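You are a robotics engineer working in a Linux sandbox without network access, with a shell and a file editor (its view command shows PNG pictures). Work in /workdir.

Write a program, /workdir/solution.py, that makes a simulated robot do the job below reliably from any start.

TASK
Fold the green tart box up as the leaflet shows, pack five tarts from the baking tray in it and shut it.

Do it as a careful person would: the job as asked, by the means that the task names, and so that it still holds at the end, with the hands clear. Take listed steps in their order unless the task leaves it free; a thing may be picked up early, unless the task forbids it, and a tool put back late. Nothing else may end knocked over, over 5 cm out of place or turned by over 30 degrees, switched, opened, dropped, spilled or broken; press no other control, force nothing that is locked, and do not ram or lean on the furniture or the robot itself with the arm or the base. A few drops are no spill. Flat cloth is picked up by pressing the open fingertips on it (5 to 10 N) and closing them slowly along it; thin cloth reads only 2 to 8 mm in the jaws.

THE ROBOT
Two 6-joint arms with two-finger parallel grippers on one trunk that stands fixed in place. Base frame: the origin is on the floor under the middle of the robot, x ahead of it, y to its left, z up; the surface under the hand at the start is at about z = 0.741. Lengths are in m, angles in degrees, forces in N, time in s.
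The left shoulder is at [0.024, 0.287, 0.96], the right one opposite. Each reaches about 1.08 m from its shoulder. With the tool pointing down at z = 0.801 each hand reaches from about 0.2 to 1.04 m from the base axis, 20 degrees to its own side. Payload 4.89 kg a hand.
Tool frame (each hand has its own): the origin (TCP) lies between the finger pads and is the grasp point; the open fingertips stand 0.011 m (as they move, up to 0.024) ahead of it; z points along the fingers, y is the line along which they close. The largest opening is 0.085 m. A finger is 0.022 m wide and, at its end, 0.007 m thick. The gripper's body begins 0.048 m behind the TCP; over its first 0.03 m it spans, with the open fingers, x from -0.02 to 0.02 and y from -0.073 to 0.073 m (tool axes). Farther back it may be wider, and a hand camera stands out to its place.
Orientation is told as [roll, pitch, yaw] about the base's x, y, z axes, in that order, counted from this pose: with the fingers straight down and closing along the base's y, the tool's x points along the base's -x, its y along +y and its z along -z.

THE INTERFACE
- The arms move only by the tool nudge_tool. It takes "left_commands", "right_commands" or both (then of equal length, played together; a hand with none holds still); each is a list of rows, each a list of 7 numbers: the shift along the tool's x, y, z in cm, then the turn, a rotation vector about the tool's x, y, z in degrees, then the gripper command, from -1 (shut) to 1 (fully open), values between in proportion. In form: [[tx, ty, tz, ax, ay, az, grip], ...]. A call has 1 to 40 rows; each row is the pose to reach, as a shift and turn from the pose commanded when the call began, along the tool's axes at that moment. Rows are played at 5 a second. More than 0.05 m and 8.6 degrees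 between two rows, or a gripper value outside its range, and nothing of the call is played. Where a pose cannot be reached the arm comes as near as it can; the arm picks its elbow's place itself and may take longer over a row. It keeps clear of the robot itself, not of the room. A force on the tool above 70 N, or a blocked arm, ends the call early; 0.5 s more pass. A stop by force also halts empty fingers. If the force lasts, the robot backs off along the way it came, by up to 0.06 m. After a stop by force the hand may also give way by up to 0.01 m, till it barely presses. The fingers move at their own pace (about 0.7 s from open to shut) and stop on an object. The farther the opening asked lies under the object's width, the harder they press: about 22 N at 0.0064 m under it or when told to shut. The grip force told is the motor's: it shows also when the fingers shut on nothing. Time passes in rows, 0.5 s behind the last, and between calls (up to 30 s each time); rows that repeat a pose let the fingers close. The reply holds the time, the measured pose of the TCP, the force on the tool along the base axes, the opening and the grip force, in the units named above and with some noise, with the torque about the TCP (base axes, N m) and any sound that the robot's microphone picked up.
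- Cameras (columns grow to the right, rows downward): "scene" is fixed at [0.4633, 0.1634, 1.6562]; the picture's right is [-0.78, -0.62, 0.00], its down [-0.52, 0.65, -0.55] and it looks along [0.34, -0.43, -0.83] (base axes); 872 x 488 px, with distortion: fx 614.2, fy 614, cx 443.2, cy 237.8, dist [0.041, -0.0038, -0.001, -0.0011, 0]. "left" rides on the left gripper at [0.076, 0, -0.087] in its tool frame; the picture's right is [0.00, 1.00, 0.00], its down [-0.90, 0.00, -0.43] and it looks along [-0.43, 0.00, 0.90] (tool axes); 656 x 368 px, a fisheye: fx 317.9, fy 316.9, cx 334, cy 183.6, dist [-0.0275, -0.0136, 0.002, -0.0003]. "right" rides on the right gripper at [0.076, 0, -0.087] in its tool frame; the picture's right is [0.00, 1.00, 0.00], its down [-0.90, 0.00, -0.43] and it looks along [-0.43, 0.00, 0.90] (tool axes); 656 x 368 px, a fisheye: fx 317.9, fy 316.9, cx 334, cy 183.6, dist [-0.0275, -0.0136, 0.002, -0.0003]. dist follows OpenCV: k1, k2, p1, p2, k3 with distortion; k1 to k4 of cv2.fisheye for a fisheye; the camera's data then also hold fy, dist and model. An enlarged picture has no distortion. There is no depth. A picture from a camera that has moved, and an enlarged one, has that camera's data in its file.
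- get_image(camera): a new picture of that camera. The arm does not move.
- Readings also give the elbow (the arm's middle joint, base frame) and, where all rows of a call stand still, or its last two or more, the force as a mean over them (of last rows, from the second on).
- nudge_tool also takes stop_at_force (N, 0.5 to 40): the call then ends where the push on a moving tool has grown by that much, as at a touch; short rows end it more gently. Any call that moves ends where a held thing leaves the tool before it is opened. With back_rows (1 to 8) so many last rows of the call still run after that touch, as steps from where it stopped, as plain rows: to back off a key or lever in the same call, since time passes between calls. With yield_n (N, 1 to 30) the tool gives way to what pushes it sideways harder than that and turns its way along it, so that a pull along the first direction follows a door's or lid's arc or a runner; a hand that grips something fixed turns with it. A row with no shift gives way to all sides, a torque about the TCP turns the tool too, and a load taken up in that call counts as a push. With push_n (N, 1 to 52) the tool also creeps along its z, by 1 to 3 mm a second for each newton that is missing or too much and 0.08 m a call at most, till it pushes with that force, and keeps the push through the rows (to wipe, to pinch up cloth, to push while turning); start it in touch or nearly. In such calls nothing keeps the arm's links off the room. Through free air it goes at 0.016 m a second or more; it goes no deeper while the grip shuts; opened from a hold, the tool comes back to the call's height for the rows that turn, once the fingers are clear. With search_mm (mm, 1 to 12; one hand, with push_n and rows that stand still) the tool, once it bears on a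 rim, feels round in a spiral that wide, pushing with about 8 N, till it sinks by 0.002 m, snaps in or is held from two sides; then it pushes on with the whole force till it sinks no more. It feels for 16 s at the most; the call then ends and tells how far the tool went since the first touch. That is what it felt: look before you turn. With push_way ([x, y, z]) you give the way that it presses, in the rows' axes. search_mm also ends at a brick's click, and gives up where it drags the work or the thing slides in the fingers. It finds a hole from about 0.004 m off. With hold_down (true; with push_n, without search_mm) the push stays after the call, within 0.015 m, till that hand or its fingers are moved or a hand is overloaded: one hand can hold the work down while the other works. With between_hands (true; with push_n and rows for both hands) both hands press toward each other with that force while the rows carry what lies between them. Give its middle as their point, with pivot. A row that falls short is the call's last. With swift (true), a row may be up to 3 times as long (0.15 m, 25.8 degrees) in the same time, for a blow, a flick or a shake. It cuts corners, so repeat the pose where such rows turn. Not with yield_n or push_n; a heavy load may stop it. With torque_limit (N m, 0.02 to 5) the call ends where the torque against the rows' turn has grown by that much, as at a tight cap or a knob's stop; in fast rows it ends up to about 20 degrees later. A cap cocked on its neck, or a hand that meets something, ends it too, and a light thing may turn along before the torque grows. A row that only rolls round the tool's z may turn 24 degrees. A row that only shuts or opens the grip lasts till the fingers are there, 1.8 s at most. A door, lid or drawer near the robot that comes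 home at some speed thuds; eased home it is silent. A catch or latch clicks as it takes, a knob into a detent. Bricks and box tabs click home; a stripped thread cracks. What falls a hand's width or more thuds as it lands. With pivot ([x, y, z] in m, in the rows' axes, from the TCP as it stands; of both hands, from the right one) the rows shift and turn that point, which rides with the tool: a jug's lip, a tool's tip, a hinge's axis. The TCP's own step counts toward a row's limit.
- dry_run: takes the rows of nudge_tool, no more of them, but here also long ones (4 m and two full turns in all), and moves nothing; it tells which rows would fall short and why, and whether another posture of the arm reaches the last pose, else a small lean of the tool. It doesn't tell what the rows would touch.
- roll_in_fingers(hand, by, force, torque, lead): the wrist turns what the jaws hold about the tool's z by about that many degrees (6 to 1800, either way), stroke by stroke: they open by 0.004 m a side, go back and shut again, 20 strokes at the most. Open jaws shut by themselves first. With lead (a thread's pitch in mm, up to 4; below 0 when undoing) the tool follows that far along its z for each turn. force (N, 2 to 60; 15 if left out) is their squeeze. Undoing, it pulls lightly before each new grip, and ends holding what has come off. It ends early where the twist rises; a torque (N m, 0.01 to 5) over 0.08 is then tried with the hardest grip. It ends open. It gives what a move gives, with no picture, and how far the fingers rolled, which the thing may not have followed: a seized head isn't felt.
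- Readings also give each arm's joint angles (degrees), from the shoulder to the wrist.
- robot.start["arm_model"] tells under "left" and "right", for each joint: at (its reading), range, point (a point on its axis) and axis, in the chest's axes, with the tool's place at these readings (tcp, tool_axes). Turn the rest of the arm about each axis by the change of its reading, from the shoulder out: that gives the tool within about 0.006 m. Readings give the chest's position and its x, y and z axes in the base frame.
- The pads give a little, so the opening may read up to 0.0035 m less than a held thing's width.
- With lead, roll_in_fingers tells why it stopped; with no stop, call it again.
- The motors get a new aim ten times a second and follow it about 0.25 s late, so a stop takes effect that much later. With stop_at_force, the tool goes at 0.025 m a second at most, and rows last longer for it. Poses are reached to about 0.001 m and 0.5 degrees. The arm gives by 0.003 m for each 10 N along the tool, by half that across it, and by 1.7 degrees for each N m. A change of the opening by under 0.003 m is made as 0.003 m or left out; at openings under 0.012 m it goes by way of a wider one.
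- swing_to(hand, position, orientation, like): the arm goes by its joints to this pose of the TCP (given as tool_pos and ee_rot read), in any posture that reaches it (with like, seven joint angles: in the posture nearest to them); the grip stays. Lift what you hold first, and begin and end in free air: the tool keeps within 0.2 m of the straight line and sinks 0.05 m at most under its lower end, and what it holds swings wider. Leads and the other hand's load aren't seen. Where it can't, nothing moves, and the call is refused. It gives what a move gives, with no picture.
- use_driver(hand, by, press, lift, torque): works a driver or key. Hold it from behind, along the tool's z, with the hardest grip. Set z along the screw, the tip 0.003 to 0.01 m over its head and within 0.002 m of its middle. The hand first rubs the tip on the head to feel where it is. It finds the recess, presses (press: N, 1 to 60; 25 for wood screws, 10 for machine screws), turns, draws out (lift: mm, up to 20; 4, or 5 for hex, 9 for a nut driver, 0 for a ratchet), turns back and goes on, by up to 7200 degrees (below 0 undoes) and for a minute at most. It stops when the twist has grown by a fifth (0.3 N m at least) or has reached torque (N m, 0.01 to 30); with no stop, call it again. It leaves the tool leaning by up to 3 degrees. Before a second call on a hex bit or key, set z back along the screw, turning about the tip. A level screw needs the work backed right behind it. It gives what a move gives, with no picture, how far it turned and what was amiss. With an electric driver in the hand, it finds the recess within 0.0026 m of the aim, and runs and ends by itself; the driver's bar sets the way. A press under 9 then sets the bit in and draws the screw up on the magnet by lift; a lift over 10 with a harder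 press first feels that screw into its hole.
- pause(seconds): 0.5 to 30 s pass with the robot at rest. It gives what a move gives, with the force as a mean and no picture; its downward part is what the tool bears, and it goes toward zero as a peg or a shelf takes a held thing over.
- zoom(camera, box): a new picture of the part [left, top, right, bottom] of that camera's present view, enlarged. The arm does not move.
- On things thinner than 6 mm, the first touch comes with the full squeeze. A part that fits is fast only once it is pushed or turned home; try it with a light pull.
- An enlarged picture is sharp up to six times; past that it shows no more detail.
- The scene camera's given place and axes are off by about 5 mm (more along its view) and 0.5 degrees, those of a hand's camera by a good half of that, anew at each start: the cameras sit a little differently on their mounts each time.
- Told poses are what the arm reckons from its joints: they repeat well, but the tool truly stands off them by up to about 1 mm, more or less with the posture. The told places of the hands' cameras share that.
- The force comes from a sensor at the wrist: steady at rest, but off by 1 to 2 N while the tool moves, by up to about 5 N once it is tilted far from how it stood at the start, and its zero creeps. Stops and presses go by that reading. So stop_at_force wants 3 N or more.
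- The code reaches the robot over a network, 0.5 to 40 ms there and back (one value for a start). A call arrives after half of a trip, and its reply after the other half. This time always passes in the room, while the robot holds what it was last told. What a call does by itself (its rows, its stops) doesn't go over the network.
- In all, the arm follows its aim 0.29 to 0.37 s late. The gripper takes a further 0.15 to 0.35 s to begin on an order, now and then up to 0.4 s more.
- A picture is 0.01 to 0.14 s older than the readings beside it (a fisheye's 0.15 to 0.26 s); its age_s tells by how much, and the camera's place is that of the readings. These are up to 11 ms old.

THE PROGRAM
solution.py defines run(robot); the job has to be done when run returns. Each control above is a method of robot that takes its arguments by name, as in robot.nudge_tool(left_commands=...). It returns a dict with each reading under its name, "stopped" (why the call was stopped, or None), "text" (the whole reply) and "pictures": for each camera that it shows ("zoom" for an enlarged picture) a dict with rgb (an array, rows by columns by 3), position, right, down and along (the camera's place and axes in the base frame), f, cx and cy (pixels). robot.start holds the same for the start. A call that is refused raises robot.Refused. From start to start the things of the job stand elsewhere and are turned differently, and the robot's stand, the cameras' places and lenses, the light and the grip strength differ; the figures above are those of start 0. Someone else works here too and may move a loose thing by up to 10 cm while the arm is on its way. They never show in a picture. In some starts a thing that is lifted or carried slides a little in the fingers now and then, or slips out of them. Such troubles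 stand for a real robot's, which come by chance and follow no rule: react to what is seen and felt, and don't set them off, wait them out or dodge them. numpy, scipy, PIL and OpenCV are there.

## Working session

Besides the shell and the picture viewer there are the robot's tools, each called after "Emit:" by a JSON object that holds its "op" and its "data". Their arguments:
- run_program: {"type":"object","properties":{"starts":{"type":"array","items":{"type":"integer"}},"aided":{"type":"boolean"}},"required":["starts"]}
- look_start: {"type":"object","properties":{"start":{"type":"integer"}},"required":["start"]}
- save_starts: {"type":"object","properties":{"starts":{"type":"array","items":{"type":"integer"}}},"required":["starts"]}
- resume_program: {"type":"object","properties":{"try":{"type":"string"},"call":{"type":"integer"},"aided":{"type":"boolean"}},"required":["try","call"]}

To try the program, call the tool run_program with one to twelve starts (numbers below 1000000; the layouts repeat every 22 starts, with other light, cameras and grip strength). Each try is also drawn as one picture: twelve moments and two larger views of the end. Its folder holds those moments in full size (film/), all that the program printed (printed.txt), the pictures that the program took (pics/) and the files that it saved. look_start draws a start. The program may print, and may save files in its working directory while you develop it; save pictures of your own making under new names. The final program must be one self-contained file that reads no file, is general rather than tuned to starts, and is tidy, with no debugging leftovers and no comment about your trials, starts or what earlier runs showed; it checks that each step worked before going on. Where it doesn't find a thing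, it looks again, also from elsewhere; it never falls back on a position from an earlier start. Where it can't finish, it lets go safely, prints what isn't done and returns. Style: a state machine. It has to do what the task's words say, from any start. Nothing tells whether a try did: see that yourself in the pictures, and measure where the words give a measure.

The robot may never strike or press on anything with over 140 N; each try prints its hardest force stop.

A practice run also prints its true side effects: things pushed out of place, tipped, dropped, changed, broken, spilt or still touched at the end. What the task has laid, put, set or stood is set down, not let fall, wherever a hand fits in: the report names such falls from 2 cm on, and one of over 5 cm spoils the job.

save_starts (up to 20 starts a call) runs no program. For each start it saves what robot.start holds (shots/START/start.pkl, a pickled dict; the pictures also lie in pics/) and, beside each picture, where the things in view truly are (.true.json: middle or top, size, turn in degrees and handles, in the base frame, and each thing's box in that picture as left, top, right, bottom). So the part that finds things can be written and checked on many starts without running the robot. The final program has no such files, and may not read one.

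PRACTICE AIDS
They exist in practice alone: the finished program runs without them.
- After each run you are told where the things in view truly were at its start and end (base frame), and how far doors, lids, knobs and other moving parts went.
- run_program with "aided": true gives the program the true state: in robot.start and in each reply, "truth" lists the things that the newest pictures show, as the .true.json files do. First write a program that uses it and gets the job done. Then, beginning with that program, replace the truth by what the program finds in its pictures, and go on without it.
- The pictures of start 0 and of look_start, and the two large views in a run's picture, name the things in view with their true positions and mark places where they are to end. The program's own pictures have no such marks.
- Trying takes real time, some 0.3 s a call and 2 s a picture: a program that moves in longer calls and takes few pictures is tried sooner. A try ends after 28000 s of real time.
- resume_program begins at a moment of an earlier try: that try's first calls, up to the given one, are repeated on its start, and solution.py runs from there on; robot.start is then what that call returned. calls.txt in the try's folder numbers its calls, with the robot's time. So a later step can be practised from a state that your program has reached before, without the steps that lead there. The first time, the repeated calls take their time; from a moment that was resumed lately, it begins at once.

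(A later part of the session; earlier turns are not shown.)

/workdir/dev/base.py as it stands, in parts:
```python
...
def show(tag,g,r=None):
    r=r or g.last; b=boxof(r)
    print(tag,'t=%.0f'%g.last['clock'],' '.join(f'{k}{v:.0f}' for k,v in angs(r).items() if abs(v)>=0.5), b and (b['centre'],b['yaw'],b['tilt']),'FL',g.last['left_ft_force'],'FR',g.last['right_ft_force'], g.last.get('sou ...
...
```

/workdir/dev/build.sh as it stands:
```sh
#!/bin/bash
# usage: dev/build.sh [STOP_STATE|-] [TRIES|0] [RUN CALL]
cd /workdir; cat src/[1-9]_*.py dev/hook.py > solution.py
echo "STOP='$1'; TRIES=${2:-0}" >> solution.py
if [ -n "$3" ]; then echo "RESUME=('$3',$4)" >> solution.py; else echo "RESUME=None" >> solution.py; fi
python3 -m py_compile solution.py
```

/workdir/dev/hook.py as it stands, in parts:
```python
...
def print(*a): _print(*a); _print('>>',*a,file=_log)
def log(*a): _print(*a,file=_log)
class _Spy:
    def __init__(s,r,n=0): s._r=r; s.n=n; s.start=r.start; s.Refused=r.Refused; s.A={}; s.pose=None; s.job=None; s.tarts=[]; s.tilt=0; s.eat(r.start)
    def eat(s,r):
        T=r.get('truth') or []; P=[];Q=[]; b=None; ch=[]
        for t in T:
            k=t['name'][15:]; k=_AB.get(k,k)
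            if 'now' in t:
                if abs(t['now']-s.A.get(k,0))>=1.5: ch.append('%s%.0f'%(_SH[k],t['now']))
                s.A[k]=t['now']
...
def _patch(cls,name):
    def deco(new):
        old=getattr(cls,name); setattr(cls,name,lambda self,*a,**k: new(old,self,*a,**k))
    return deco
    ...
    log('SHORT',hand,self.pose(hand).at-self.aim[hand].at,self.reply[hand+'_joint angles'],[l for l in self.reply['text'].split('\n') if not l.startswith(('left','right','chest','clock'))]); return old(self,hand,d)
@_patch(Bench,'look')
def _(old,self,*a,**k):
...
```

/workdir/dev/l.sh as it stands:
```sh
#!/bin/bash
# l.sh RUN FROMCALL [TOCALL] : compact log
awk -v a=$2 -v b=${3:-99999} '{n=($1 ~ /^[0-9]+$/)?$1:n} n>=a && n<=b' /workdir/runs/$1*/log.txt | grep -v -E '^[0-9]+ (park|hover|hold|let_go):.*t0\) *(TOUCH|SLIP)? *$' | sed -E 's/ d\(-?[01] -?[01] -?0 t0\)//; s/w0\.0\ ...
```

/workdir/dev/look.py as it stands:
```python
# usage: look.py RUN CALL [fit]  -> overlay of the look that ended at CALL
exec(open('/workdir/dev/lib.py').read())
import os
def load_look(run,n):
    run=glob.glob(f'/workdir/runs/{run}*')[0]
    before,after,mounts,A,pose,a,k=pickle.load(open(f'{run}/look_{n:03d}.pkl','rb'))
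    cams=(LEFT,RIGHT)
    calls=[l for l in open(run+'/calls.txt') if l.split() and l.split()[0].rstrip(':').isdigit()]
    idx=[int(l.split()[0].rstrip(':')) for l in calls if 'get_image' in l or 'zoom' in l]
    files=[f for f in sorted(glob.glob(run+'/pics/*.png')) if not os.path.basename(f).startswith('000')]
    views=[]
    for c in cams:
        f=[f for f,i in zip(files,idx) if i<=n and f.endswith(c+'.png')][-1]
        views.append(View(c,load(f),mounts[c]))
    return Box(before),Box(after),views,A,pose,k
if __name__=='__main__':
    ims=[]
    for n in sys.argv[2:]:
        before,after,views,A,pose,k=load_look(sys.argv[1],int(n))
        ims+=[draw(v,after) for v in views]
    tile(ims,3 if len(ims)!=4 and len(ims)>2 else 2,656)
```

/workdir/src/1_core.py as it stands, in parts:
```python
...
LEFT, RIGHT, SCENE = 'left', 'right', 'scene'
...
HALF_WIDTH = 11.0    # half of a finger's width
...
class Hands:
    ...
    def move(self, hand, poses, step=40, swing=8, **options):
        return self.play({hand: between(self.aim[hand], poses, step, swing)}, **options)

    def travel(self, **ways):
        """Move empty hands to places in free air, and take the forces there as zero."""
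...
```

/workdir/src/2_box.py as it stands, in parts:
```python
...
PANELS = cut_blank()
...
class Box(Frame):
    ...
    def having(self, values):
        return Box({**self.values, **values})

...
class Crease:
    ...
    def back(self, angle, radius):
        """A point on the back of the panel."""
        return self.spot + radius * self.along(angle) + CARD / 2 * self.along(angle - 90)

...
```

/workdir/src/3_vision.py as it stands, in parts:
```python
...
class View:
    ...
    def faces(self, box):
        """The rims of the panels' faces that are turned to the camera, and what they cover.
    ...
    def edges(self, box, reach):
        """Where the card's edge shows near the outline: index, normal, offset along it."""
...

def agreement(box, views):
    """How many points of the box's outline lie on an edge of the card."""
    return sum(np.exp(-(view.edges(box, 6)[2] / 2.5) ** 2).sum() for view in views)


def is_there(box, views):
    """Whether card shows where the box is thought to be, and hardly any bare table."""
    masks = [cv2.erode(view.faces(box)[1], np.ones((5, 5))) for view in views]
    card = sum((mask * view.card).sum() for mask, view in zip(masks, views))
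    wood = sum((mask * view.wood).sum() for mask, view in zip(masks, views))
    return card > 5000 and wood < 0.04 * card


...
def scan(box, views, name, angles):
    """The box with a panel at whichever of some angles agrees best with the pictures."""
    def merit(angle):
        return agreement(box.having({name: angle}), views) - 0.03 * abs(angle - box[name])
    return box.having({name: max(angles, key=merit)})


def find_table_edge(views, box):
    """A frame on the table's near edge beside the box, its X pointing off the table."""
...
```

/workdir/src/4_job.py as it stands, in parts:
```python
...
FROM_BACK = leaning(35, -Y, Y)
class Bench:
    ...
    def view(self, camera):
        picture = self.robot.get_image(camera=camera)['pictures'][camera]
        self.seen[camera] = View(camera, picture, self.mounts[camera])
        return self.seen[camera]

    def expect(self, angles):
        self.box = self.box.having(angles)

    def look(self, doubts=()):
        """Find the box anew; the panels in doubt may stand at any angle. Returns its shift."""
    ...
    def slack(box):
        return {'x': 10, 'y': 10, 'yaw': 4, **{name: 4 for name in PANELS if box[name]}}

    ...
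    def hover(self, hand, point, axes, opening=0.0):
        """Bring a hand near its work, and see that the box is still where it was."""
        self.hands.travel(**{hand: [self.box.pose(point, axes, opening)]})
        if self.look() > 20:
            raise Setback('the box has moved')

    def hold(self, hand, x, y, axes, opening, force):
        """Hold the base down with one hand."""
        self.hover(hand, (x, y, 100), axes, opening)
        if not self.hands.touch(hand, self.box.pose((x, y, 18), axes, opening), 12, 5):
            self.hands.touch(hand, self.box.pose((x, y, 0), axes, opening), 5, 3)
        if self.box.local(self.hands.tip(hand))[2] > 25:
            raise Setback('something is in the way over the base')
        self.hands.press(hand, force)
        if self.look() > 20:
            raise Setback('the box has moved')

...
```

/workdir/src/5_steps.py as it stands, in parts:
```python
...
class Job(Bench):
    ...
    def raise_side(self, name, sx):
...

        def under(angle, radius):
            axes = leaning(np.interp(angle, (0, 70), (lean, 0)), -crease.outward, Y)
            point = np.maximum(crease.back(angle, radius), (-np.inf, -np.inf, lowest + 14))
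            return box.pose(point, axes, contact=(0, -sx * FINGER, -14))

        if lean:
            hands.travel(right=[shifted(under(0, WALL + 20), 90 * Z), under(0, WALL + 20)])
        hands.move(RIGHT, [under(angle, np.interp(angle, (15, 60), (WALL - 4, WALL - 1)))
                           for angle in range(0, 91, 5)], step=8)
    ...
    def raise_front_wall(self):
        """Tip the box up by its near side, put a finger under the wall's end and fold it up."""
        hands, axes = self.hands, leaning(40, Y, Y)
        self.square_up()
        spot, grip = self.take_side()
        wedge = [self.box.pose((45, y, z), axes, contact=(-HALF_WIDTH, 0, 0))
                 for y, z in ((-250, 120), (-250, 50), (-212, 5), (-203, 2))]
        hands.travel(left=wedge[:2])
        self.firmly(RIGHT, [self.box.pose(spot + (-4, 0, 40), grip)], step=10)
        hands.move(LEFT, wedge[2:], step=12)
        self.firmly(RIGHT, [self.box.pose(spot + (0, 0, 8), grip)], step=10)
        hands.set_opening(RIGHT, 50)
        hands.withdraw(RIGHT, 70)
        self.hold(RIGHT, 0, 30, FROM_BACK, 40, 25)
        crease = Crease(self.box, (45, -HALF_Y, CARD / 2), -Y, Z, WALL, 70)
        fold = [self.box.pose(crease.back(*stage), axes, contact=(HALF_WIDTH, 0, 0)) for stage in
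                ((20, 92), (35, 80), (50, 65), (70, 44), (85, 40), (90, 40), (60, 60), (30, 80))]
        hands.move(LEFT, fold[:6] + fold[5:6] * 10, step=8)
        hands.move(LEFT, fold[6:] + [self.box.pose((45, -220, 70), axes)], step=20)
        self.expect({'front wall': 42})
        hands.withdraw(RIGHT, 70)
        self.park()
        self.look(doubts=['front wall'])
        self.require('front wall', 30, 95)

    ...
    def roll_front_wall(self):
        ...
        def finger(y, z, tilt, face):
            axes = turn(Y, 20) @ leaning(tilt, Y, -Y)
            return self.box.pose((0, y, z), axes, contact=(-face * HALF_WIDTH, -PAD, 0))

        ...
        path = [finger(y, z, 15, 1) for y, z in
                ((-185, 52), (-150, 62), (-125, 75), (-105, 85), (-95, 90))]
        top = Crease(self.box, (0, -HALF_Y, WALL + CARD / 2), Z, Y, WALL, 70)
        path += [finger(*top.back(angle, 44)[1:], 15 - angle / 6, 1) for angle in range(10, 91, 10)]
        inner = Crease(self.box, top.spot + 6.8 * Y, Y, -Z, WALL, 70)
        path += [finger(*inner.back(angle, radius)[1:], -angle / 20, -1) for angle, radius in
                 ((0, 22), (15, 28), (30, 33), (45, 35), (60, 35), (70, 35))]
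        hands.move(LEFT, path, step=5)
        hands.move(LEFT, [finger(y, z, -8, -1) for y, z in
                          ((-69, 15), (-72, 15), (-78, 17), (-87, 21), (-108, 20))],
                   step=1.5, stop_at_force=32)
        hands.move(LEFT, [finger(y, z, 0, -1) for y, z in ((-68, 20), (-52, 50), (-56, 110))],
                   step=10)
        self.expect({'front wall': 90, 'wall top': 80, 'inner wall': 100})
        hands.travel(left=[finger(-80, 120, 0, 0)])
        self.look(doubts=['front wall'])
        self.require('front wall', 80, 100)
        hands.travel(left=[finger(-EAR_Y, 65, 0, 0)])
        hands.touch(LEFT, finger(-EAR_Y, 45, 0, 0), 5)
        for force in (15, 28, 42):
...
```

```bash
cd /workdir; python3 - <<'E'
s=open('src/3_vision.py').read()
a=s.index("def agreement"); b=s.index("def is_there")
s=s[:a]+s[b:]
a=s.index("    def merit(angle):"); b=s.index("    return box.having({name: max(angles")
s=s[:a]+'''    def merit(angle):
        trial = box.having({name: angle})
        cover = sum((view.faces(trial)[1] * (view.card - view.backdrop)).sum() for view in views)
        return cover - 2 * abs(angle - box[name])

'''+s[b:]
open('src/3_vision.py','w').write(s)
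s=open('dev/hook.py').read()
s=s.replace("class _Spy:","def agreement(box,views): return sum(np.exp(-(view.edges(box, 6)[2] / 2.5) ** 2).sum() for view in views)\nclass _Spy:")
open('dev/hook.py','w').write(s)
E
cat > /tmp/t5.py <<'E'
__name__='x'
exec(open('/workdir/dev/look.py').read())
for n in (98,116):
  b,a,views,A,pose,k=load_look('055',n); b=b.having(A)
  for e in ('near front ear','far front ear','near back ear','far back ear'):
    c=np.array([sum((v.faces(b.having({e:x}))[1]*(v.card-v.backdrop)).sum() for v in views) for x in range(-40,121,8)]); print(n,e,A[e],np.int32(c-c[15]))
E
python3 /tmp/t5.py; python3 dev/look.py 055 116
```

```text
98 near front ear -27.2 [  10  306  395   69 -250 -374 -253 -173 -129 -107  -61  -38  -21  -15   -5    0   10   11   18   24   37]
98 far front ear -22.6 [ 390  644  692  457  133 -131 -191 -182 -122  -74  -54  -56  -73  -27  -12    0    7   16   23   27   35]
98 near back ear 80.5 [-993 -927 -846 -771 -737 -637 -438 -266 -161  -95  -52   -9    8   -2   -7    0    0    7    7    9   13]
98 far back ear 79.2 [-914 -895 -918 -942 -923 -812 -612 -417 -274 -173 -119  -67  -31  -32  -25    0   11   16    3  -11  -29]
116 near front ear 80.3 [-835 -818 -856 -856 -838 -734 -521 -320 -188  -94  -63  -57  -40  -32  -17    0   14   21   25   18    5]
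116 far front ear 81.4 [-1046 -1066 -1128 -1147 -1162 -1118  -937  -733  -503  -309  -181   -69   -16   -24   -10     0    21    33    25    18    -2]
116 near back ear 80.5 [-1007  -948  -891  -842  -816  -745  -546  -346  -221  -122   -65   -29     5    -2     1     0     8    10    13    14     9]
116 far back ear 79.2 [ -946  -954  -984 -1011 -1000  -879  -692  -491  -334  -222  -147   -84   -50   -20   -18     0    18    16    -1   -17   -39]
```

View /tmp/m.png

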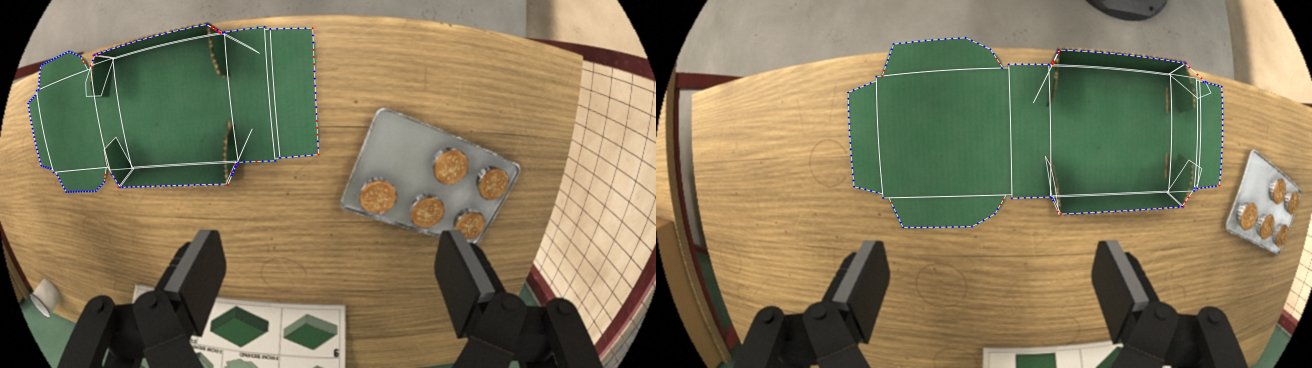

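```bash
cd /workdir; python3 - <<'E'
s=open('src/4_job.py').read()
s=s.replace('''        return {'x': 10, 'y': 10, 'yaw': 4, **{name: 4 for name in PANELS if box[name]}}''','''        """How far each value may be off. Flat panels stay flat; folded ears don't show."""
        loose = [name for name in PANELS
                 if box[name] and not (name.endswith(' ear') and box[name] > 45)]
        return {'x': 10, 'y': 10, 'yaw': 4, **dict.fromkeys(loose, 4)}''')
open('src/4_job.py','w').write(s)
E
dev/build.sh - 1 055_start17 98
```

```text
(no output)
```

Emit:
{"op": "resume_program", "data": {"try": "055_start17", "call": 98, "aided": true}}

```text
start 17: the program ran to its end; ended at 273 s after 36 calls; force stops 0; side effects: none; picture: runs/056_start17/film.png
truly, at the start (base frame, m): green tart box middle [0.712, -0.378, 0.734], turned -155.0 degrees; tart middle [0.764, -0.002, 0.748], turned -50.0 degrees; green tart box inside top [0.713, -0.38, 0.736], turned -155.0 degrees; tart middle [0.806, -0.097, 0.748], turned 0.0 degrees; tart middle [0.857, 0.044, 0.748], turned 160.0 degrees; tart middle [0.832, -0.027, 0.748], turned -100.0 degrees; tart middle [0.79, 0.068, 0.748], turned -150.0 degrees; green tart box right side middle [0.61, -0.425, 0.734], turned to 0.0 degrees (shut 90.0, open 0.0); green tart box right front ear middle [0.561, -0.318, 0.734], turned to -0.0 degrees (shut 90.0, open 0.0); green tart box front wall middle [0.663, -0.271, 0.734], turned to -0.0 degrees (shut 90.0, open 0.0); green tart box wall top middle [0.651, -0.245, 0.734], turned to -0.0 degrees (shut 90.0, open 0.0); green tart box inner wall middle [0.64, -0.219, 0.734], turned to 0.0 degrees (shut 90.0, open 0.0); green tart box right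 back ear middle [0.659, -0.531, 0.734], turned to 0.0 degrees (shut 90.0, open 0.0); green tart box back wall middle [0.761, -0.485, 0.734], turned to -0.0 degrees (shut 90.0, open 0.0); green tart box left side middle [0.814, -0.331, 0.734], turned to 0.0 degrees (shut 90.0, open 0.0); green tart box left front ear middle [0.765, -0.225, 0.734], turned to -0.0 degrees (shut 90.0, open 0.0)
truly, at the end (base frame, m): green tart box middle [0.676, -0.38, 0.734], turned -179.0 degrees; tart middle [0.764, -0.002, 0.748], turned -50.0 degrees; green tart box inside top [0.676, -0.382, 0.736], turned -179.0 degrees; tart middle [0.806, -0.097, 0.748], turned 0.0 degrees; tart middle [0.857, 0.044, 0.748], turned 160.0 degrees; tart middle [0.832, -0.027, 0.748], turned -100.0 degrees; tart middle [0.79, 0.068, 0.748], turned -150.0 degrees; green tart box inner wall middle [0.674, -0.205, 0.736], turned to 1.1 degrees (shut 90.0, open 0.0); green tart box wall top middle [0.675, -0.234, 0.735], turned to 1.1 degrees (shut 90.0, open 0.0); green tart box left back ear middle [0.741, -0.473, 0.765], turned to 79.0 degrees (shut 90.0, open 0.0); green tart box right back ear middle [0.614, -0.473, 0.764], turned to 80.3 degrees (shut 90.0, open 0.0); green tart box front wall middle [0.675, -0.263, 0.734], turned to 0.2 degrees (shut 90.0, open 0.0); green tart box right front ear middle [0.613, -0.288, 0.764], turned to 80.6 degrees (shut 90.0, open 0.0); green tart box back wall middle [0.677, -0.497, 0.734], turned to 0.0 degrees (shut 90.0, open 0.0); green tart box right side middle [0.586, -0.381, 0.76], turned to 80.8 degrees (shut 90.0, open 0.0); green tart box left side middle [0.768, -0.379, 0.759], turned to 78.5 degrees (shut 90.0, open 0.0)
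truly, parts that move: green tart box right side turns from 90 (shut) to 0 (open) degrees: 0 at the start, 0 to 153.4 on the way, 80.8 at the end; green tart box right front ear turns from 90 (shut) to 0 (open) degrees: -0 at the start, -54.2 to 151.5 on the way, 80.6 at the end; green tart box front wall turns from 90 (shut) to 0 (open) degrees: -0 at the start, -0 to 7.3 on the way, 0.2 at the end; green tart box wall top turns from 90 (shut) to 0 (open) degrees: -0 at the start, -0 to 3.6 on the way, 1.1 at the end; green tart box inner wall turns from 90 (shut) to 0 (open) degrees: 0 at the start, 0 to 3 on the way, 1.1 at the end; green tart box right back ear turns from 90 (shut) to 0 (open) degrees: 0 at the start, -54.1 to 151.4 on the way, 80.3 at the end; green tart box back wall turns from 90 (shut) to 0 (open) degrees: -0 at the start, -0.1 to 1.9 on the way, 0 at the end; green tart box left side turns from 90 (shut) to 0 (open) degrees: 0 at the start, 0 to 152 on the way, 78.5 at the end
raise_front_wall: the box is not seen
Not done: raise front wall, roll front wall, fold lid, pack tarts, shut lid
calls 134 real 85 FB79 NB80 IW1 FF82 WT1 NS81 FS78 NF81
```

```bash
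cd /workdir; dev/l.sh 056 113
```

```text
113 fold_ears:884 R(0.9 42.8 71.0) F(1 1 -0)
  LOOK 116 (676 -376 180.9) err(0.3 0.4 0.4|-0.1) w0.3% ag343/386 NB60/80
===== raise_front_wall 116 t=243 FB79 NB80 FF82 NS78 FS78 NF81
  LOOK 119 (676 -374 180.8) err(0.6 -1.2 0.4|-0.2) w1.1% ag223/296 NB60/80
120 take_side:689 R(94.8 33.5 62.1)w49.6/0.1 F(0 0 -0)
121 take_side:690 R(90.1 18.6 19.8)w49.6/0.1 F(0 0 0)
122 clasp:696 R(88.7 17.7 16.8)w2.8/34.8 F(0 0 1) NS83
123 raise_front_wall:909 L(42.1 -243.6 56.5) F(0 0 0)
124 raise_front_wall:910 R(86.8 18.0 59.6)w2.8/34.0 F(0 0 -1) d(-2 1 0 t12) NS72
125 raise_front_wall:911 L(47.0 -195.6 9.5) F(0 -1 -0) d(-2 1 0 t12)
126 raise_front_wall:912 R(88.3 18.1 28.0)w2.8/34.5 F(0 1 1) d(1 1 0 t3) NS81 IW3 WT4 FW7
127 raise_front_wall:913 R(89.8 17.3 31.1)w50.0/0.0 F(0 0 1) d(-1 4 0 t3) FW3 BW2
128 raise_front_wall:914 R(89.6 16.8 101.0)w50.0/0.0 F(0 0 0) d(0 5 0 t3)
129 hover:631 R(1.0 24.3 100.2)w40.5/0.0 F(0 0 1) d(-1 6 0 t3)
  LOOK 131 (676 -374 180.8) err(0.5 -5.8 -6.6|0.3) w4.8% ag10/156 NB60/80
>> raise_front_wall: the box is not seen
132 let_go:719 L(46.7 -245.1 62.8) F(0 -1 -0) d(0 6 0 t0) BW0
134 let_go:719 R(0.1 65.5 159.5)w54.5/0.1 F(1 0 -0) d(0 6 0 t0) FW0
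>> Not done: raise front wall, roll front wall, fold lid, pack tarts, shut lid
===== end 134 t=273 FB79 NB80 IW1 FF82 WT1 NS81 FS78 NF81
>> calls 134 real 85 FB79 NB80 IW1 FF82 WT1 NS81 FS78 NF81
```

```bash
cd /workdir; python3 - <<'E'
s=open('src/4_job.py').read()
s=s.replace('''        """Hold the base down with one hand."""
        self.hover(hand, (x, y, 100), axes, opening)
''','''        """Hold the base down with one hand."""
        self.hover(hand, (x, y, 100), axes, opening)
        self.bear_down(hand, x, y, axes, opening, force)

    def bear_down(self, hand, x, y, axes, opening, force):
''')
open('src/4_job.py','w').write(s)
s=open('src/5_steps.py').read()
s=s.replace('''        self.hold(RIGHT, 0, 30, FROM_BACK, 40, 25)
''','''        hands.travel(right=[self.box.pose((0, 30, 85), FROM_BACK, 40)])
        self.expect({'front wall': 8, 'wall top': 3, 'inner wall': 3})
        self.bear_down(RIGHT, 0, 30, FROM_BACK, 40, 25)
''')
open('src/5_steps.py','w').write(s)
E
dev/build.sh - 1 056_start17 116
```

```text
(no output)
```

Emit:
{"op": "resume_program", "data": {"try": "056_start17", "call": 116, "aided": true}}

```text
start 17: the program ran to its end; ended at 377 s after 61 calls; force stops 0; side effects: none; picture: runs/057_start17/film.png
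truly, at the start (base frame, m): green tart box middle [0.712, -0.378, 0.734], turned -155.0 degrees; tart middle [0.764, -0.002, 0.748], turned -50.0 degrees; green tart box inside top [0.713, -0.38, 0.736], turned -155.0 degrees; tart middle [0.806, -0.097, 0.748], turned 0.0 degrees; tart middle [0.857, 0.044, 0.748], turned 160.0 degrees; tart middle [0.832, -0.027, 0.748], turned -100.0 degrees; tart middle [0.79, 0.068, 0.748], turned -150.0 degrees; green tart box right side middle [0.61, -0.425, 0.734], turned to 0.0 degrees (shut 90.0, open 0.0); green tart box right front ear middle [0.561, -0.318, 0.734], turned to -0.0 degrees (shut 90.0, open 0.0); green tart box front wall middle [0.663, -0.271, 0.734], turned to -0.0 degrees (shut 90.0, open 0.0); green tart box wall top middle [0.651, -0.245, 0.734], turned to -0.0 degrees (shut 90.0, open 0.0); green tart box inner wall middle [0.64, -0.219, 0.734], turned to 0.0 degrees (shut 90.0, open 0.0); green tart box right back ear middle [0.659, -0.531, 0.734], turned to 0.0 degrees (shut 90.0, open 0.0); green tart box back wall middle [0.761, -0.485, 0.734], turned to -0.0 degrees (shut 90.0, open 0.0); green tart box left side middle [0.814, -0.331, 0.734], turned to 0.0 degrees (shut 90.0, open 0.0); green tart box left front ear middle [0.765, -0.225, 0.734], turned to -0.0 degrees (shut 90.0, open 0.0)
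truly, at the end (base frame, m): green tart box middle [0.674, -0.275, 0.734], turned 180.0 degrees; tart middle [0.764, -0.002, 0.748], turned -50.0 degrees; green tart box inside top [0.674, -0.276, 0.736], turned 180.0 degrees; tart middle [0.806, -0.097, 0.748], turned 0.0 degrees; tart middle [0.857, 0.044, 0.748], turned 160.0 degrees; tart middle [0.832, -0.027, 0.748], turned -100.0 degrees; tart middle [0.79, 0.068, 0.748], turned -150.0 degrees; green tart box right back ear middle [0.615, -0.367, 0.76], turned to 80.2 degrees (shut 90.0, open 0.0); green tart box left back ear middle [0.733, -0.369, 0.761], turned to 78.8 degrees (shut 90.0, open 0.0); green tart box back wall middle [0.673, -0.392, 0.734], turned to 0.0 degrees (shut 90.0, open 0.0); green tart box right side middle [0.587, -0.274, 0.76], turned to 89.4 degrees (shut 90.0, open 0.0); green tart box left side middle [0.761, -0.275, 0.76], turned to 88.3 degrees (shut 90.0, open 0.0); green tart box inner wall middle [0.675, -0.178, 0.793], turned to 75.6 degrees (shut 90.0, open 0.0); green tart box wall top middle [0.675, -0.155, 0.781], turned to 27.3 degrees (shut 90.0, open 0.0); green tart box lid middle [0.673, -0.504, 0.734], turned to -0.0 degrees (shut 90.0, open 0.0); green tart box right front ear middle [0.617, -0.185, 0.76], turned to 87.3 degrees (shut 90.0, open 0.0)
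truly, parts that move: green tart box right side turns from 90 (shut) to 0 (open) degrees: 0 at the start, 0 to 90 on the way, 89.4 at the end; green tart box right front ear turns from 90 (shut) to 0 (open) degrees: -0 at the start, -27.2 to 151.5 on the way, 87.3 at the end; green tart box front wall turns from 90 (shut) to 0 (open) degrees: -0 at the start, -0 to 108.5 on the way, 57.4 at the end; green tart box wall top turns from 90 (shut) to 0 (open) degrees: -0 at the start, -10.6 to 56.6 on the way, 27.3 at the end; green tart box inner wall turns from 90 (shut) to 0 (open) degrees: 0 at the start, -75.8 to 134.4 on the way, 75.6 at the end; green tart box right back ear turns from 90 (shut) to 0 (open) degrees: 0 at the start, 0 to 80.5 on the way, 80.2 at the end; green tart box back wall turns from 90 (shut) to 0 (open) degrees: -0 at the start, -0.4 to 1.8 on the way, 0 at the end; green tart box left side turns from 90 (shut) to 0 (open) degrees: 0 at the start, 0 to 88.4 on the way, 88.3 at the end
roll_front_wall: the front wall stands at 58 degrees
Not done: roll front wall, fold lid, pack tarts, shut lid
calls 177 real 160 FB79 NB80 FF87 IW76 NF87 WT27 NS89 FW57 FS88
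```

```bash
cd /workdir; dev/l.sh 057 129
```

```text
129 raise_front_wall:918 R(0.1 23.9 85.0)w40.5/0.0 F(0 0 0) d(-1 6 0 t3)
130 bear_down:641 R(0.2 22.8 18.1)w40.5/0.1 F(0 0 -0) d(-1 7 0 t3)
131 bear_down:642 R(-0.3 22.7 9.7)w40.5/0.3 F(0 0 2) d(0 7 0 t0) BW0 WT4 FW8 TOUCH
132 bear_down:645 R(-0.8 23.0 8.5)w39.2/2.3 F(3 -2 21) d(-1 7 0 t0)
  LOOK 134 (676 -383 180.6) err(0.7 0.8 0.4|0.1) w1.2% ag79/157 NS84/81 NB60/80
135 raise_front_wall:924 L(45.0 -107.8 37.8) F(1 -11 6) d(-2 4 0 t0) IW-76 WT-11 FW108 NF150 NS64 FS64
136 raise_front_wall:925 L(45.3 -224.9 69.9) F(0 0 -1) d(-2 4 0 t0) NS72 FS71 IW-32 WT-4 FW56 NF87
137 raise_front_wall:927 R(1.4 18.4 47.5)w40.7/0.1 F(0 0 0) d(-1 3 0 t0) FF86 SLIP
138 raise_front_wall:927 R(0.5 20.0 78.6)w40.7/0.0 F(0 0 0) d(-1 3 0 t0)
  LOOK 141 (677 -386 180.8) err(0.0 0.3 0.4|-0.2) w0.6% ag310/383 NF80/87 FF80/86 NB60/80 FW42/56 IW-0/-32
===== roll_front_wall 141 t=291 FB79 NB80 FF86 IW-32 NF87 WT-4 NS72 FW56 FS71
  LOOK 144 (677 -385 180.7) err(0.6 -0.2 0.4|0.0) w1.1% ag227/285 NF80/87 FF80/86 NB60/80 WT-18/-4 IW-18/-32
145 take_side:692 R(100.7 35.1 60.8)w50.8/0.0 F(0 0 1)
146 take_side:693 R(91.2 20.5 20.2)w50.8/0.1 F(0 0 1)
147 clasp:699 R(90.0 18.7 17.1)w2.8/35.0 F(0 0 1) NS78
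148 carry:710 R(89.6 18.9 19.1)w2.8/34.6 F(-1 0 -0) d(4 -117 -2 t1)
149 carry:712 R(90.3 19.2 20.3)w36.0/0.0 F(0 0 0) d(0 2 0 t0)
150 carry:713 R(90.4 19.1 80.6)w36.0/0.1 F(0 0 -0) d(0 2 0 t0)
  LOOK 153 (673 -269 178.8) err(0.1 0.3 0.4|-0.2) w0.3% ag334/387 NF80/86 FF80/86 NB60/80 WT-19/-4 IW-20/-32
  LOOK 156 (673 -268 178.7) err(0.7 -0.6 0.4|-0.1) w1.6% ag196/287 NF80/86 FF80/86 NB60/80 FW60/56 WT-21/-4 IW-23/-32
157 bear_down:641 R(1.6 29.6 18.1)w40.0/0.0 F(0 -1 0)
158 bear_down:642 R(0.5 29.5 9.1)w40.0/0.1 F(0 0 1) TOUCH
159 bear_down:645 R(-0.3 29.4 8.5)w42.0/11.2 F(5 -2 36)
  LOOK 161 (672 -268 178.7) err(0.7 -0.3 0.4|-0.1) w1.2% ag174/295 NF80/86 FF80/86 NB60/80 FW59/56 WT-19/-4 IW-22/-32
162 straighten_sides:981 L(-120.5 -49.8 35.2) F(0 0 1) FS73
163 straighten_sides:982 L(-122.9 -47.1 114.3) F(0 0 -0) d(1 0 1 t0) FS88
164 straighten_sides:981 L(113.0 -52.0 35.5) F(0 0 -0) d(1 0 1 t0)
165 straighten_sides:982 L(117.7 -49.9 114.9) F(1 1 -0) d(-3 1 0 t0) NS90
166 roll_front_wall:945 L(-2.9 -211.8 80.1) F(0 0 0) d(-3 1 0 t0)
167 roll_front_wall:953 L(-2.8 -70.1 83.7) F(0 -3 1) d(-3 1 0 t0) IW39 WT13 FW90 NF90
168 roll_front_wall:953 L(-2.2 -57.9 22.0) F(-1 7 1) d(-3 1 0 t0) IW134 WT18 FF90
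169 roll_front_wall:954 L(-1.0 -72.2 17.2) F(-1 5 2) d(-3 -7 1 t0) IW121 WT57 TOUCH
170 roll_front_wall:957 L(-4.4 -40.3 112.1) F(0 0 -1) d(-3 -6 1 t0) IW76 WT27 FW58 NF87
171 roll_front_wall:960 L(-4.6 -75.2 122.8) F(1 0 -0) d(-3 -6 1 t0)
  LOOK 173 (675 -262 179.3) err(0.2 -0.6 0.4|-0.4) w1.0% ag71/201 NF80/87 FF80/90 NB60/80 WT80/27 IW100/76
>> roll_front_wall: the front wall stands at 58 degrees
174 let_go:722 L(19.5 -76.0 188.4) F(-1 0 0) FF87
>> Not done: roll front wall, fold lid, pack tarts, shut lid
===== end 177 t=377 FB79 NB80 FF87 IW76 NF87 WT27 NS89 FW57 FS88
>> calls 177 real 160 FB79 NB80 FF87 IW76 NF87 WT27 NS89 FW57 FS88
```

```bash
cd /workdir; python3 - <<'E'
s=open('src/5_steps.py').read()
a=s.index("        fold = [self.box.pose(crease.back(*stage)"); b=s.index("        self.expect({'front wall': 42})")
s=s[:a]+'''
        def under(angle, radius):
            return self.box.pose(crease.back(angle, radius), axes, contact=(HALF_WIDTH, 0, 0))

        fold = ((22, 97), (35, 94), (50, 90), (60, 80), (70, 52), (80, 42)) + ((90, 40),) * 10
        hands.move(LEFT, [under(*stage) for stage in fold], step=8)
        hands.move(LEFT, [under(60, 60), under(30, 80), under(28, 145)], step=20)
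'''+s[b:]
open('src/5_steps.py','w').write(s)
E
dev/build.sh - 1 056_start17 116
```

```text
(no output)
```

Emit:
{"op": "resume_program", "data": {"try": "056_start17", "call": 116, "aided": true}}

```text
start 17: the program ran to its end; ended at 376 s after 61 calls; force stops 0; side effects: none; picture: runs/058_start17/film.png
truly, at the start (base frame, m): green tart box middle [0.712, -0.378, 0.734], turned -155.0 degrees; tart middle [0.764, -0.002, 0.748], turned -50.0 degrees; green tart box inside top [0.713, -0.38, 0.736], turned -155.0 degrees; tart middle [0.806, -0.097, 0.748], turned 0.0 degrees; tart middle [0.857, 0.044, 0.748], turned 160.0 degrees; tart middle [0.832, -0.027, 0.748], turned -100.0 degrees; tart middle [0.79, 0.068, 0.748], turned -150.0 degrees; green tart box right side middle [0.61, -0.425, 0.734], turned to 0.0 degrees (shut 90.0, open 0.0); green tart box right front ear middle [0.561, -0.318, 0.734], turned to -0.0 degrees (shut 90.0, open 0.0); green tart box front wall middle [0.663, -0.271, 0.734], turned to -0.0 degrees (shut 90.0, open 0.0); green tart box wall top middle [0.651, -0.245, 0.734], turned to -0.0 degrees (shut 90.0, open 0.0); green tart box inner wall middle [0.64, -0.219, 0.734], turned to 0.0 degrees (shut 90.0, open 0.0); green tart box right back ear middle [0.659, -0.531, 0.734], turned to 0.0 degrees (shut 90.0, open 0.0); green tart box back wall middle [0.761, -0.485, 0.734], turned to -0.0 degrees (shut 90.0, open 0.0); green tart box left side middle [0.814, -0.331, 0.734], turned to 0.0 degrees (shut 90.0, open 0.0); green tart box left front ear middle [0.765, -0.225, 0.734], turned to -0.0 degrees (shut 90.0, open 0.0)
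truly, at the end (base frame, m): green tart box middle [0.674, -0.276, 0.734], turned 179.0 degrees; tart middle [0.764, -0.002, 0.748], turned -50.0 degrees; green tart box inside top [0.674, -0.277, 0.736], turned 179.0 degrees; tart middle [0.806, -0.097, 0.748], turned 0.0 degrees; tart middle [0.857, 0.044, 0.748], turned 160.0 degrees; tart middle [0.832, -0.027, 0.748], turned -100.0 degrees; tart middle [0.79, 0.068, 0.748], turned -150.0 degrees; green tart box right back ear middle [0.614, -0.368, 0.76], turned to 80.3 degrees (shut 90.0, open 0.0); green tart box left back ear middle [0.732, -0.37, 0.761], turned to 79.0 degrees (shut 90.0, open 0.0); green tart box back wall middle [0.673, -0.393, 0.734], turned to 0.0 degrees (shut 90.0, open 0.0); green tart box right side middle [0.587, -0.274, 0.76], turned to 89.2 degrees (shut 90.0, open 0.0); green tart box left side middle [0.762, -0.277, 0.76], turned to 88.1 degrees (shut 90.0, open 0.0); green tart box inner wall middle [0.676, -0.173, 0.796], turned to 34.6 degrees (shut 90.0, open 0.0); green tart box wall top middle [0.676, -0.153, 0.777], turned to 55.0 degrees (shut 90.0, open 0.0); green tart box lid middle [0.671, -0.505, 0.734], turned to -0.0 degrees (shut 90.0, open 0.0); green tart box right front ear middle [0.618, -0.185, 0.76], turned to 86.7 degrees (shut 90.0, open 0.0)
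truly, parts that move: green tart box right side turns from 90 (shut) to 0 (open) degrees: 0 at the start, 0 to 90 on the way, 89.2 at the end; green tart box right front ear turns from 90 (shut) to 0 (open) degrees: -0 at the start, -0 to 90.1 on the way, 86.7 at the end; green tart box front wall turns from 90 (shut) to 0 (open) degrees: -0 at the start, -0 to 90.5 on the way, 51.4 at the end; green tart box wall top turns from 90 (shut) to 0 (open) degrees: -0 at the start, -0.1 to 97.8 on the way, 55 at the end; green tart box inner wall turns from 90 (shut) to 0 (open) degrees: 0 at the start, 0 to 66 on the way, 34.6 at the end; green tart box right back ear turns from 90 (shut) to 0 (open) degrees: 0 at the start, 0 to 80.5 on the way, 80.3 at the end; green tart box back wall turns from 90 (shut) to 0 (open) degrees: -0 at the start, -0.1 to 1.8 on the way, 0 at the end; green tart box left side turns from 90 (shut) to 0 (open) degrees: 0 at the start, 0 to 88.2 on the way, 88.1 at the end
roll_front_wall: the front wall stands at 52 degrees
Not done: roll front wall, fold lid, pack tarts, shut lid
calls 177 real 149 FB79 NB80 FF86 IW35 NF87 WT55 NS89 FW51 FS88
```

```bash
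cd /workdir; dev/l.sh 058 135 141;  dev/l.sh 058 162
```

```text
135 raise_front_wall:927 L(47.1 -102.2 34.9) F(0 -3 1) NF89 WT0 FW89 IW1
136 raise_front_wall:928 L(46.6 -229.4 60.9) F(0 0 -0) NF81
137 raise_front_wall:930 R(1.0 21.8 52.3)w40.0/0.0 F(0 0 0) SLIP
138 raise_front_wall:930 R(1.3 23.7 79.7)w40.0/0.2 F(0 0 -0) FW45
  LOOK 141 (677 -382 180.7) err(-0.1 0.5 0.4|-0.3) w0.4% ag333/376 NB60/80
===== roll_front_wall 141 t=292 FB79 NB80 FF82 IW1 NF81 NS81 FW45 FS78
162 straighten_sides:984 L(-119.8 -50.2 34.6) F(0 1 1)
163 straighten_sides:985 L(-122.8 -48.7 114.9) F(1 -1 -1) d(1 0 1 t0) FS88 FF85
164 straighten_sides:984 L(113.4 -52.2 35.9) F(0 -1 -0) d(1 0 1 t0)
165 straighten_sides:985 L(117.7 -50.7 114.7) F(-1 -1 0) d(-2 2 0 t0) NS89 NF86
166 roll_front_wall:948 L(-3.1 -212.3 79.2) F(0 0 1) d(-2 2 0 t0)
167 roll_front_wall:956 L(-5.0 -71.8 85.1) F(0 -4 2) d(-2 2 0 t0) IW13 WT33 FW90 NF90 FS86
168 roll_front_wall:956 L(-4.4 -59.8 24.6) F(0 4 1) d(-2 2 0 t0) IW56 WT98 FF91 NS90
169 roll_front_wall:957 L(-2.6 -63.6 25.9) F(1 1 1) d(-2 -4 0 t0) IW66 WT94 FW89 TOUCH
170 roll_front_wall:960 L(-4.2 -42.0 111.4) F(0 0 -1) d(-2 -3 0 t0) IW35 FS88 WT55 NF87 FW52
171 roll_front_wall:963 L(-4.0 -77.2 121.4) F(0 -1 -0) d(-2 -3 0 t0)
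  LOOK 173 (676 -265 179.1) err(0.1 -0.5 0.4|0.0) w1.0% ag69/200 NF80/87 FF80/90 NB60/80 WT80/55 IW100/35
>> roll_front_wall: the front wall stands at 52 degrees
174 let_go:722 L(19.1 -77.3 186.7) F(0 0 0) FF86
>> Not done: roll front wall, fold lid, pack tarts, shut lid
===== end 177 t=376 FB79 NB80 FF86 IW35 NF87 WT55 NS89 FW51 FS88
>> calls 177 real 149 FB79 NB80 FF86 IW35 NF87 WT55 NS89 FW51 FS88
```

```bash
cd /workdir; head -13 runs/032_start8/printed.txt | cut -c1-150; sed -n '168,170p' runs/058_start17/calls.txt
```

```text
hold #93 F [ 3.9 -0.4 41.4] at [ 1.4 28.9  8.9] w44.0 FW90 IW59 LB78 LF90 RB80 RF90 RS90 WT98 box[0 0 0] 0 t0
iw #94 F [-2.3  2.6  2.4] at [  0.9 -68.5  14.7] w0.0 FW90 IW61 RS90 WT97 box[0 0 0] 0 t0
iw-72 #95 F [-0.9  6.5  0.7] at [  1.  -70.   14.7] w0.0 FW89 IW63 RS90 WT97 box[0 0 0] 0 t0
iw-75 #96 F [-1.4 13.6  0.6] at [  1.  -70.4  14.7] w0.0 FW89 IW63 RS90 WT96 box[0 0 0] 0 t0
iw-78 #97 F [-2.6 19.  -1.4] at [  1.4 -71.3  15.9] w0.0 FW89 IW64 RS90 WT96 box[ 0 -1  0] 0 t0
iw-81 #98 F [-1.4 20.4 -1.5] at [  1.5 -73.6  17.7] w0.0 FW89 IW66 RS90 WT94 box[-1 -2  0] 0 t0
iw-84 #99 F [-0.6 18.6  3. ] at [  1.6 -77.2  20.8] w0.0 FW89 IW68 RS90 WT93 box[ 0 -4  0] 0 t0
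iw-87 #100 F [-1.9 24.1  0.1] at [  1.6 -78.   20.6] w0.0 FW89 IW69 RS90 WT92 box[ 0 -5  0] 0 t0
iw-90 #101 F [-3.4 24.7  1.7] at [  1.6 -81.1  21.6] w0.0 FW89 IW80 RS90 WT85 box[ 0 -5  0] 0 t0
iw-93 #102 F [-3.1 26.1  1.9] at [  1.8 -82.9  21.6] w0.0 FW89 IW86 RS90 WT81 box[ 0 -6  0] 0 t0
iw-93 #103 F [-0.8 25.2  9.1] at [  2.  -83.4  21.9] w0.0 FW89 IW88 RS90 WT79 box[ 0 -6  0] 0 t0
SHORT clock: 253.7
left_tool_pos: [0.7513, -0.132, 0.786]
168 358.9 s nudge_tool
169 364.4 s nudge_tool
170 367.5 s nudge_tool
```

```bash
cd /workdir; python3 - <<'E'
s=open('src/5_steps.py').read()
a=s.index("        hands.move(LEFT, [finger(y, z, -8, -1) for y, z in"); b=s.index("        hands.move(LEFT, [finger(y, z, 0, -1)")
s=s[:a]+'''        # The wall's edge scrapes over the base, and would jam unless the finger keeps rising.
        hands.move(LEFT, [finger(-69, 15, -8, -1), finger(-71, 8, -8, -1)], step=3)
        hands.move(LEFT, [finger(-78, 8, -8, -1), finger(-108, 26, -8, -1)], step=1.5,
                   stop_at_force=38)
'''+s[b:]
open('src/5_steps.py','w').write(s)
s=open('dev/hook.py').read()
s=s.replace("@_patch(Bench,'look')",'''@_patch(Hands,'play')
def _(old,self,paths,**k):
    if TRACE and any(TRACE in (x.line or '') for x in traceback.extract_stack()[:-2]):
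        for i in range(0,len(list(paths.values())[0]),2):
            r=old(self,{h:p[i:i+2] for h,p in paths.items()},**k)
            if r: return r
        return None
    return old(self,paths,**k)
@_patch(Bench,'look')''')
open('dev/hook.py','w').write(s)
E
sed -i 's/^python3 -m py_compile/echo "TRACE=\\"$TRACE\\"" >> solution.py\npython3 -m py_compile/' dev/build.sh
TRACE='finger(-78, 8' dev/build.sh - 1 058_start17 141; tail -3 solution.py
```

```text
STOP='-'; TRIES=1
RESUME=('058_start17',141)
TRACE="finger(-78, 8"
```

Emit:
{"op": "resume_program", "data": {"try": "058_start17", "call": 141, "aided": true}}

```text
start 17: the program ran to its end; ended at 592 s after 135 calls; force stops 0; side effects: tart broken; picture: runs/059_start17/film.png
truly, at the start (base frame, m): green tart box middle [0.712, -0.378, 0.734], turned -155.0 degrees; tart middle [0.764, -0.002, 0.748], turned -50.0 degrees; green tart box inside top [0.713, -0.38, 0.736], turned -155.0 degrees; tart middle [0.806, -0.097, 0.748], turned 0.0 degrees; tart middle [0.857, 0.044, 0.748], turned 160.0 degrees; tart middle [0.832, -0.027, 0.748], turned -100.0 degrees; tart middle [0.79, 0.068, 0.748], turned -150.0 degrees; green tart box right side middle [0.61, -0.425, 0.734], turned to 0.0 degrees (shut 90.0, open 0.0); green tart box right front ear middle [0.561, -0.318, 0.734], turned to -0.0 degrees (shut 90.0, open 0.0); green tart box front wall middle [0.663, -0.271, 0.734], turned to -0.0 degrees (shut 90.0, open 0.0); green tart box wall top middle [0.651, -0.245, 0.734], turned to -0.0 degrees (shut 90.0, open 0.0); green tart box inner wall middle [0.64, -0.219, 0.734], turned to 0.0 degrees (shut 90.0, open 0.0); green tart box right back ear middle [0.659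, -0.531, 0.734], turned to 0.0 degrees (shut 90.0, open 0.0); green tart box back wall middle [0.761, -0.485, 0.734], turned to -0.0 degrees (shut 90.0, open 0.0); green tart box left side middle [0.814, -0.331, 0.734], turned to 0.0 degrees (shut 90.0, open 0.0); green tart box left front ear middle [0.765, -0.225, 0.734], turned to -0.0 degrees (shut 90.0, open 0.0)
truly, at the end (base frame, m): green tart box middle [0.672, -0.278, 0.734], turned -178.0 degrees; tart middle [0.708, -0.325, 0.747], turned -26.0 degrees; green tart box inside top [0.672, -0.279, 0.736], turned -178.0 degrees; tart middle [0.641, -0.329, 0.747], turned -80.0 degrees; tart middle [0.857, 0.044, 0.748], turned 160.0 degrees; tart middle [0.832, -0.027, 0.748], turned -100.0 degrees; tart middle [0.79, 0.068, 0.748], turned -150.0 degrees; green tart box lid flap middle [0.682, -0.531, 0.904], turned to 59.4 degrees (shut 90.0, open 0.0); green tart box left lid wing middle [0.76, -0.458, 0.841], turned to 95.1 degrees (shut 90.0, open 0.0); green tart box lid middle [0.68, -0.473, 0.824], turned to 7.1 degrees (shut 90.0, open 0.0); green tart box right lid wing middle [0.599, -0.465, 0.841], turned to 94.0 degrees (shut 90.0, open 0.0); green tart box wall top middle [0.668, -0.189, 0.786], turned to 80.6 degrees (shut 90.0, open 0.0); green tart box left back ear middle [0.734, -0.366, 0.76], turned to 84.0 degrees (shut 90.0, open 0.0); green tart box back wall middle [0.676, -0.39, 0.75], turned to 36.5 degrees (shut 90.0, open 0.0); green tart box front wall middle [0.668, -0.186, 0.76], turned to 89.5 degrees (shut 90.0, open 0.0); green tart box inner wall middle [0.668, -0.193, 0.761], turned to 98.5 degrees (shut 90.0, open 0.0)
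truly, parts that move: green tart box right side turns from 90 (shut) to 0 (open) degrees: 0 at the start, 0 to 90 on the way, 88.6 at the end; green tart box right front ear turns from 90 (shut) to 0 (open) degrees: -0 at the start, -0 to 90.1 on the way, 89.9 at the end; green tart box front wall turns from 90 (shut) to 0 (open) degrees: -0 at the start, -0 to 90.5 on the way, 89.5 at the end; green tart box wall top turns from 90 (shut) to 0 (open) degrees: -0 at the start, -0.1 to 97.9 on the way, 80.6 at the end; green tart box inner wall turns from 90 (shut) to 0 (open) degrees: 0 at the start, 0 to 111.6 on the way, 98.5 at the end; green tart box right back ear turns from 90 (shut) to 0 (open) degrees: 0 at the start, 0 to 90 on the way, 84 at the end; green tart box back wall turns from 90 (shut) to 0 (open) degrees: -0 at the start, -0.2 to 90.5 on the way, 36.5 at the end; green tart box left side turns from 90 (shut) to 0 (open) degrees: 0 at the start, 0 to 90.2 on the way, 88.6 at the end
pack_tarts: the box is not seen
Not done: pack tarts, shut lid
calls 276 real 407 IW98 WT81 FB84 NB84 FF90 FW90 BW36 LID7 NF90 NS89 FS89 NW94 FWG95 FL59
```

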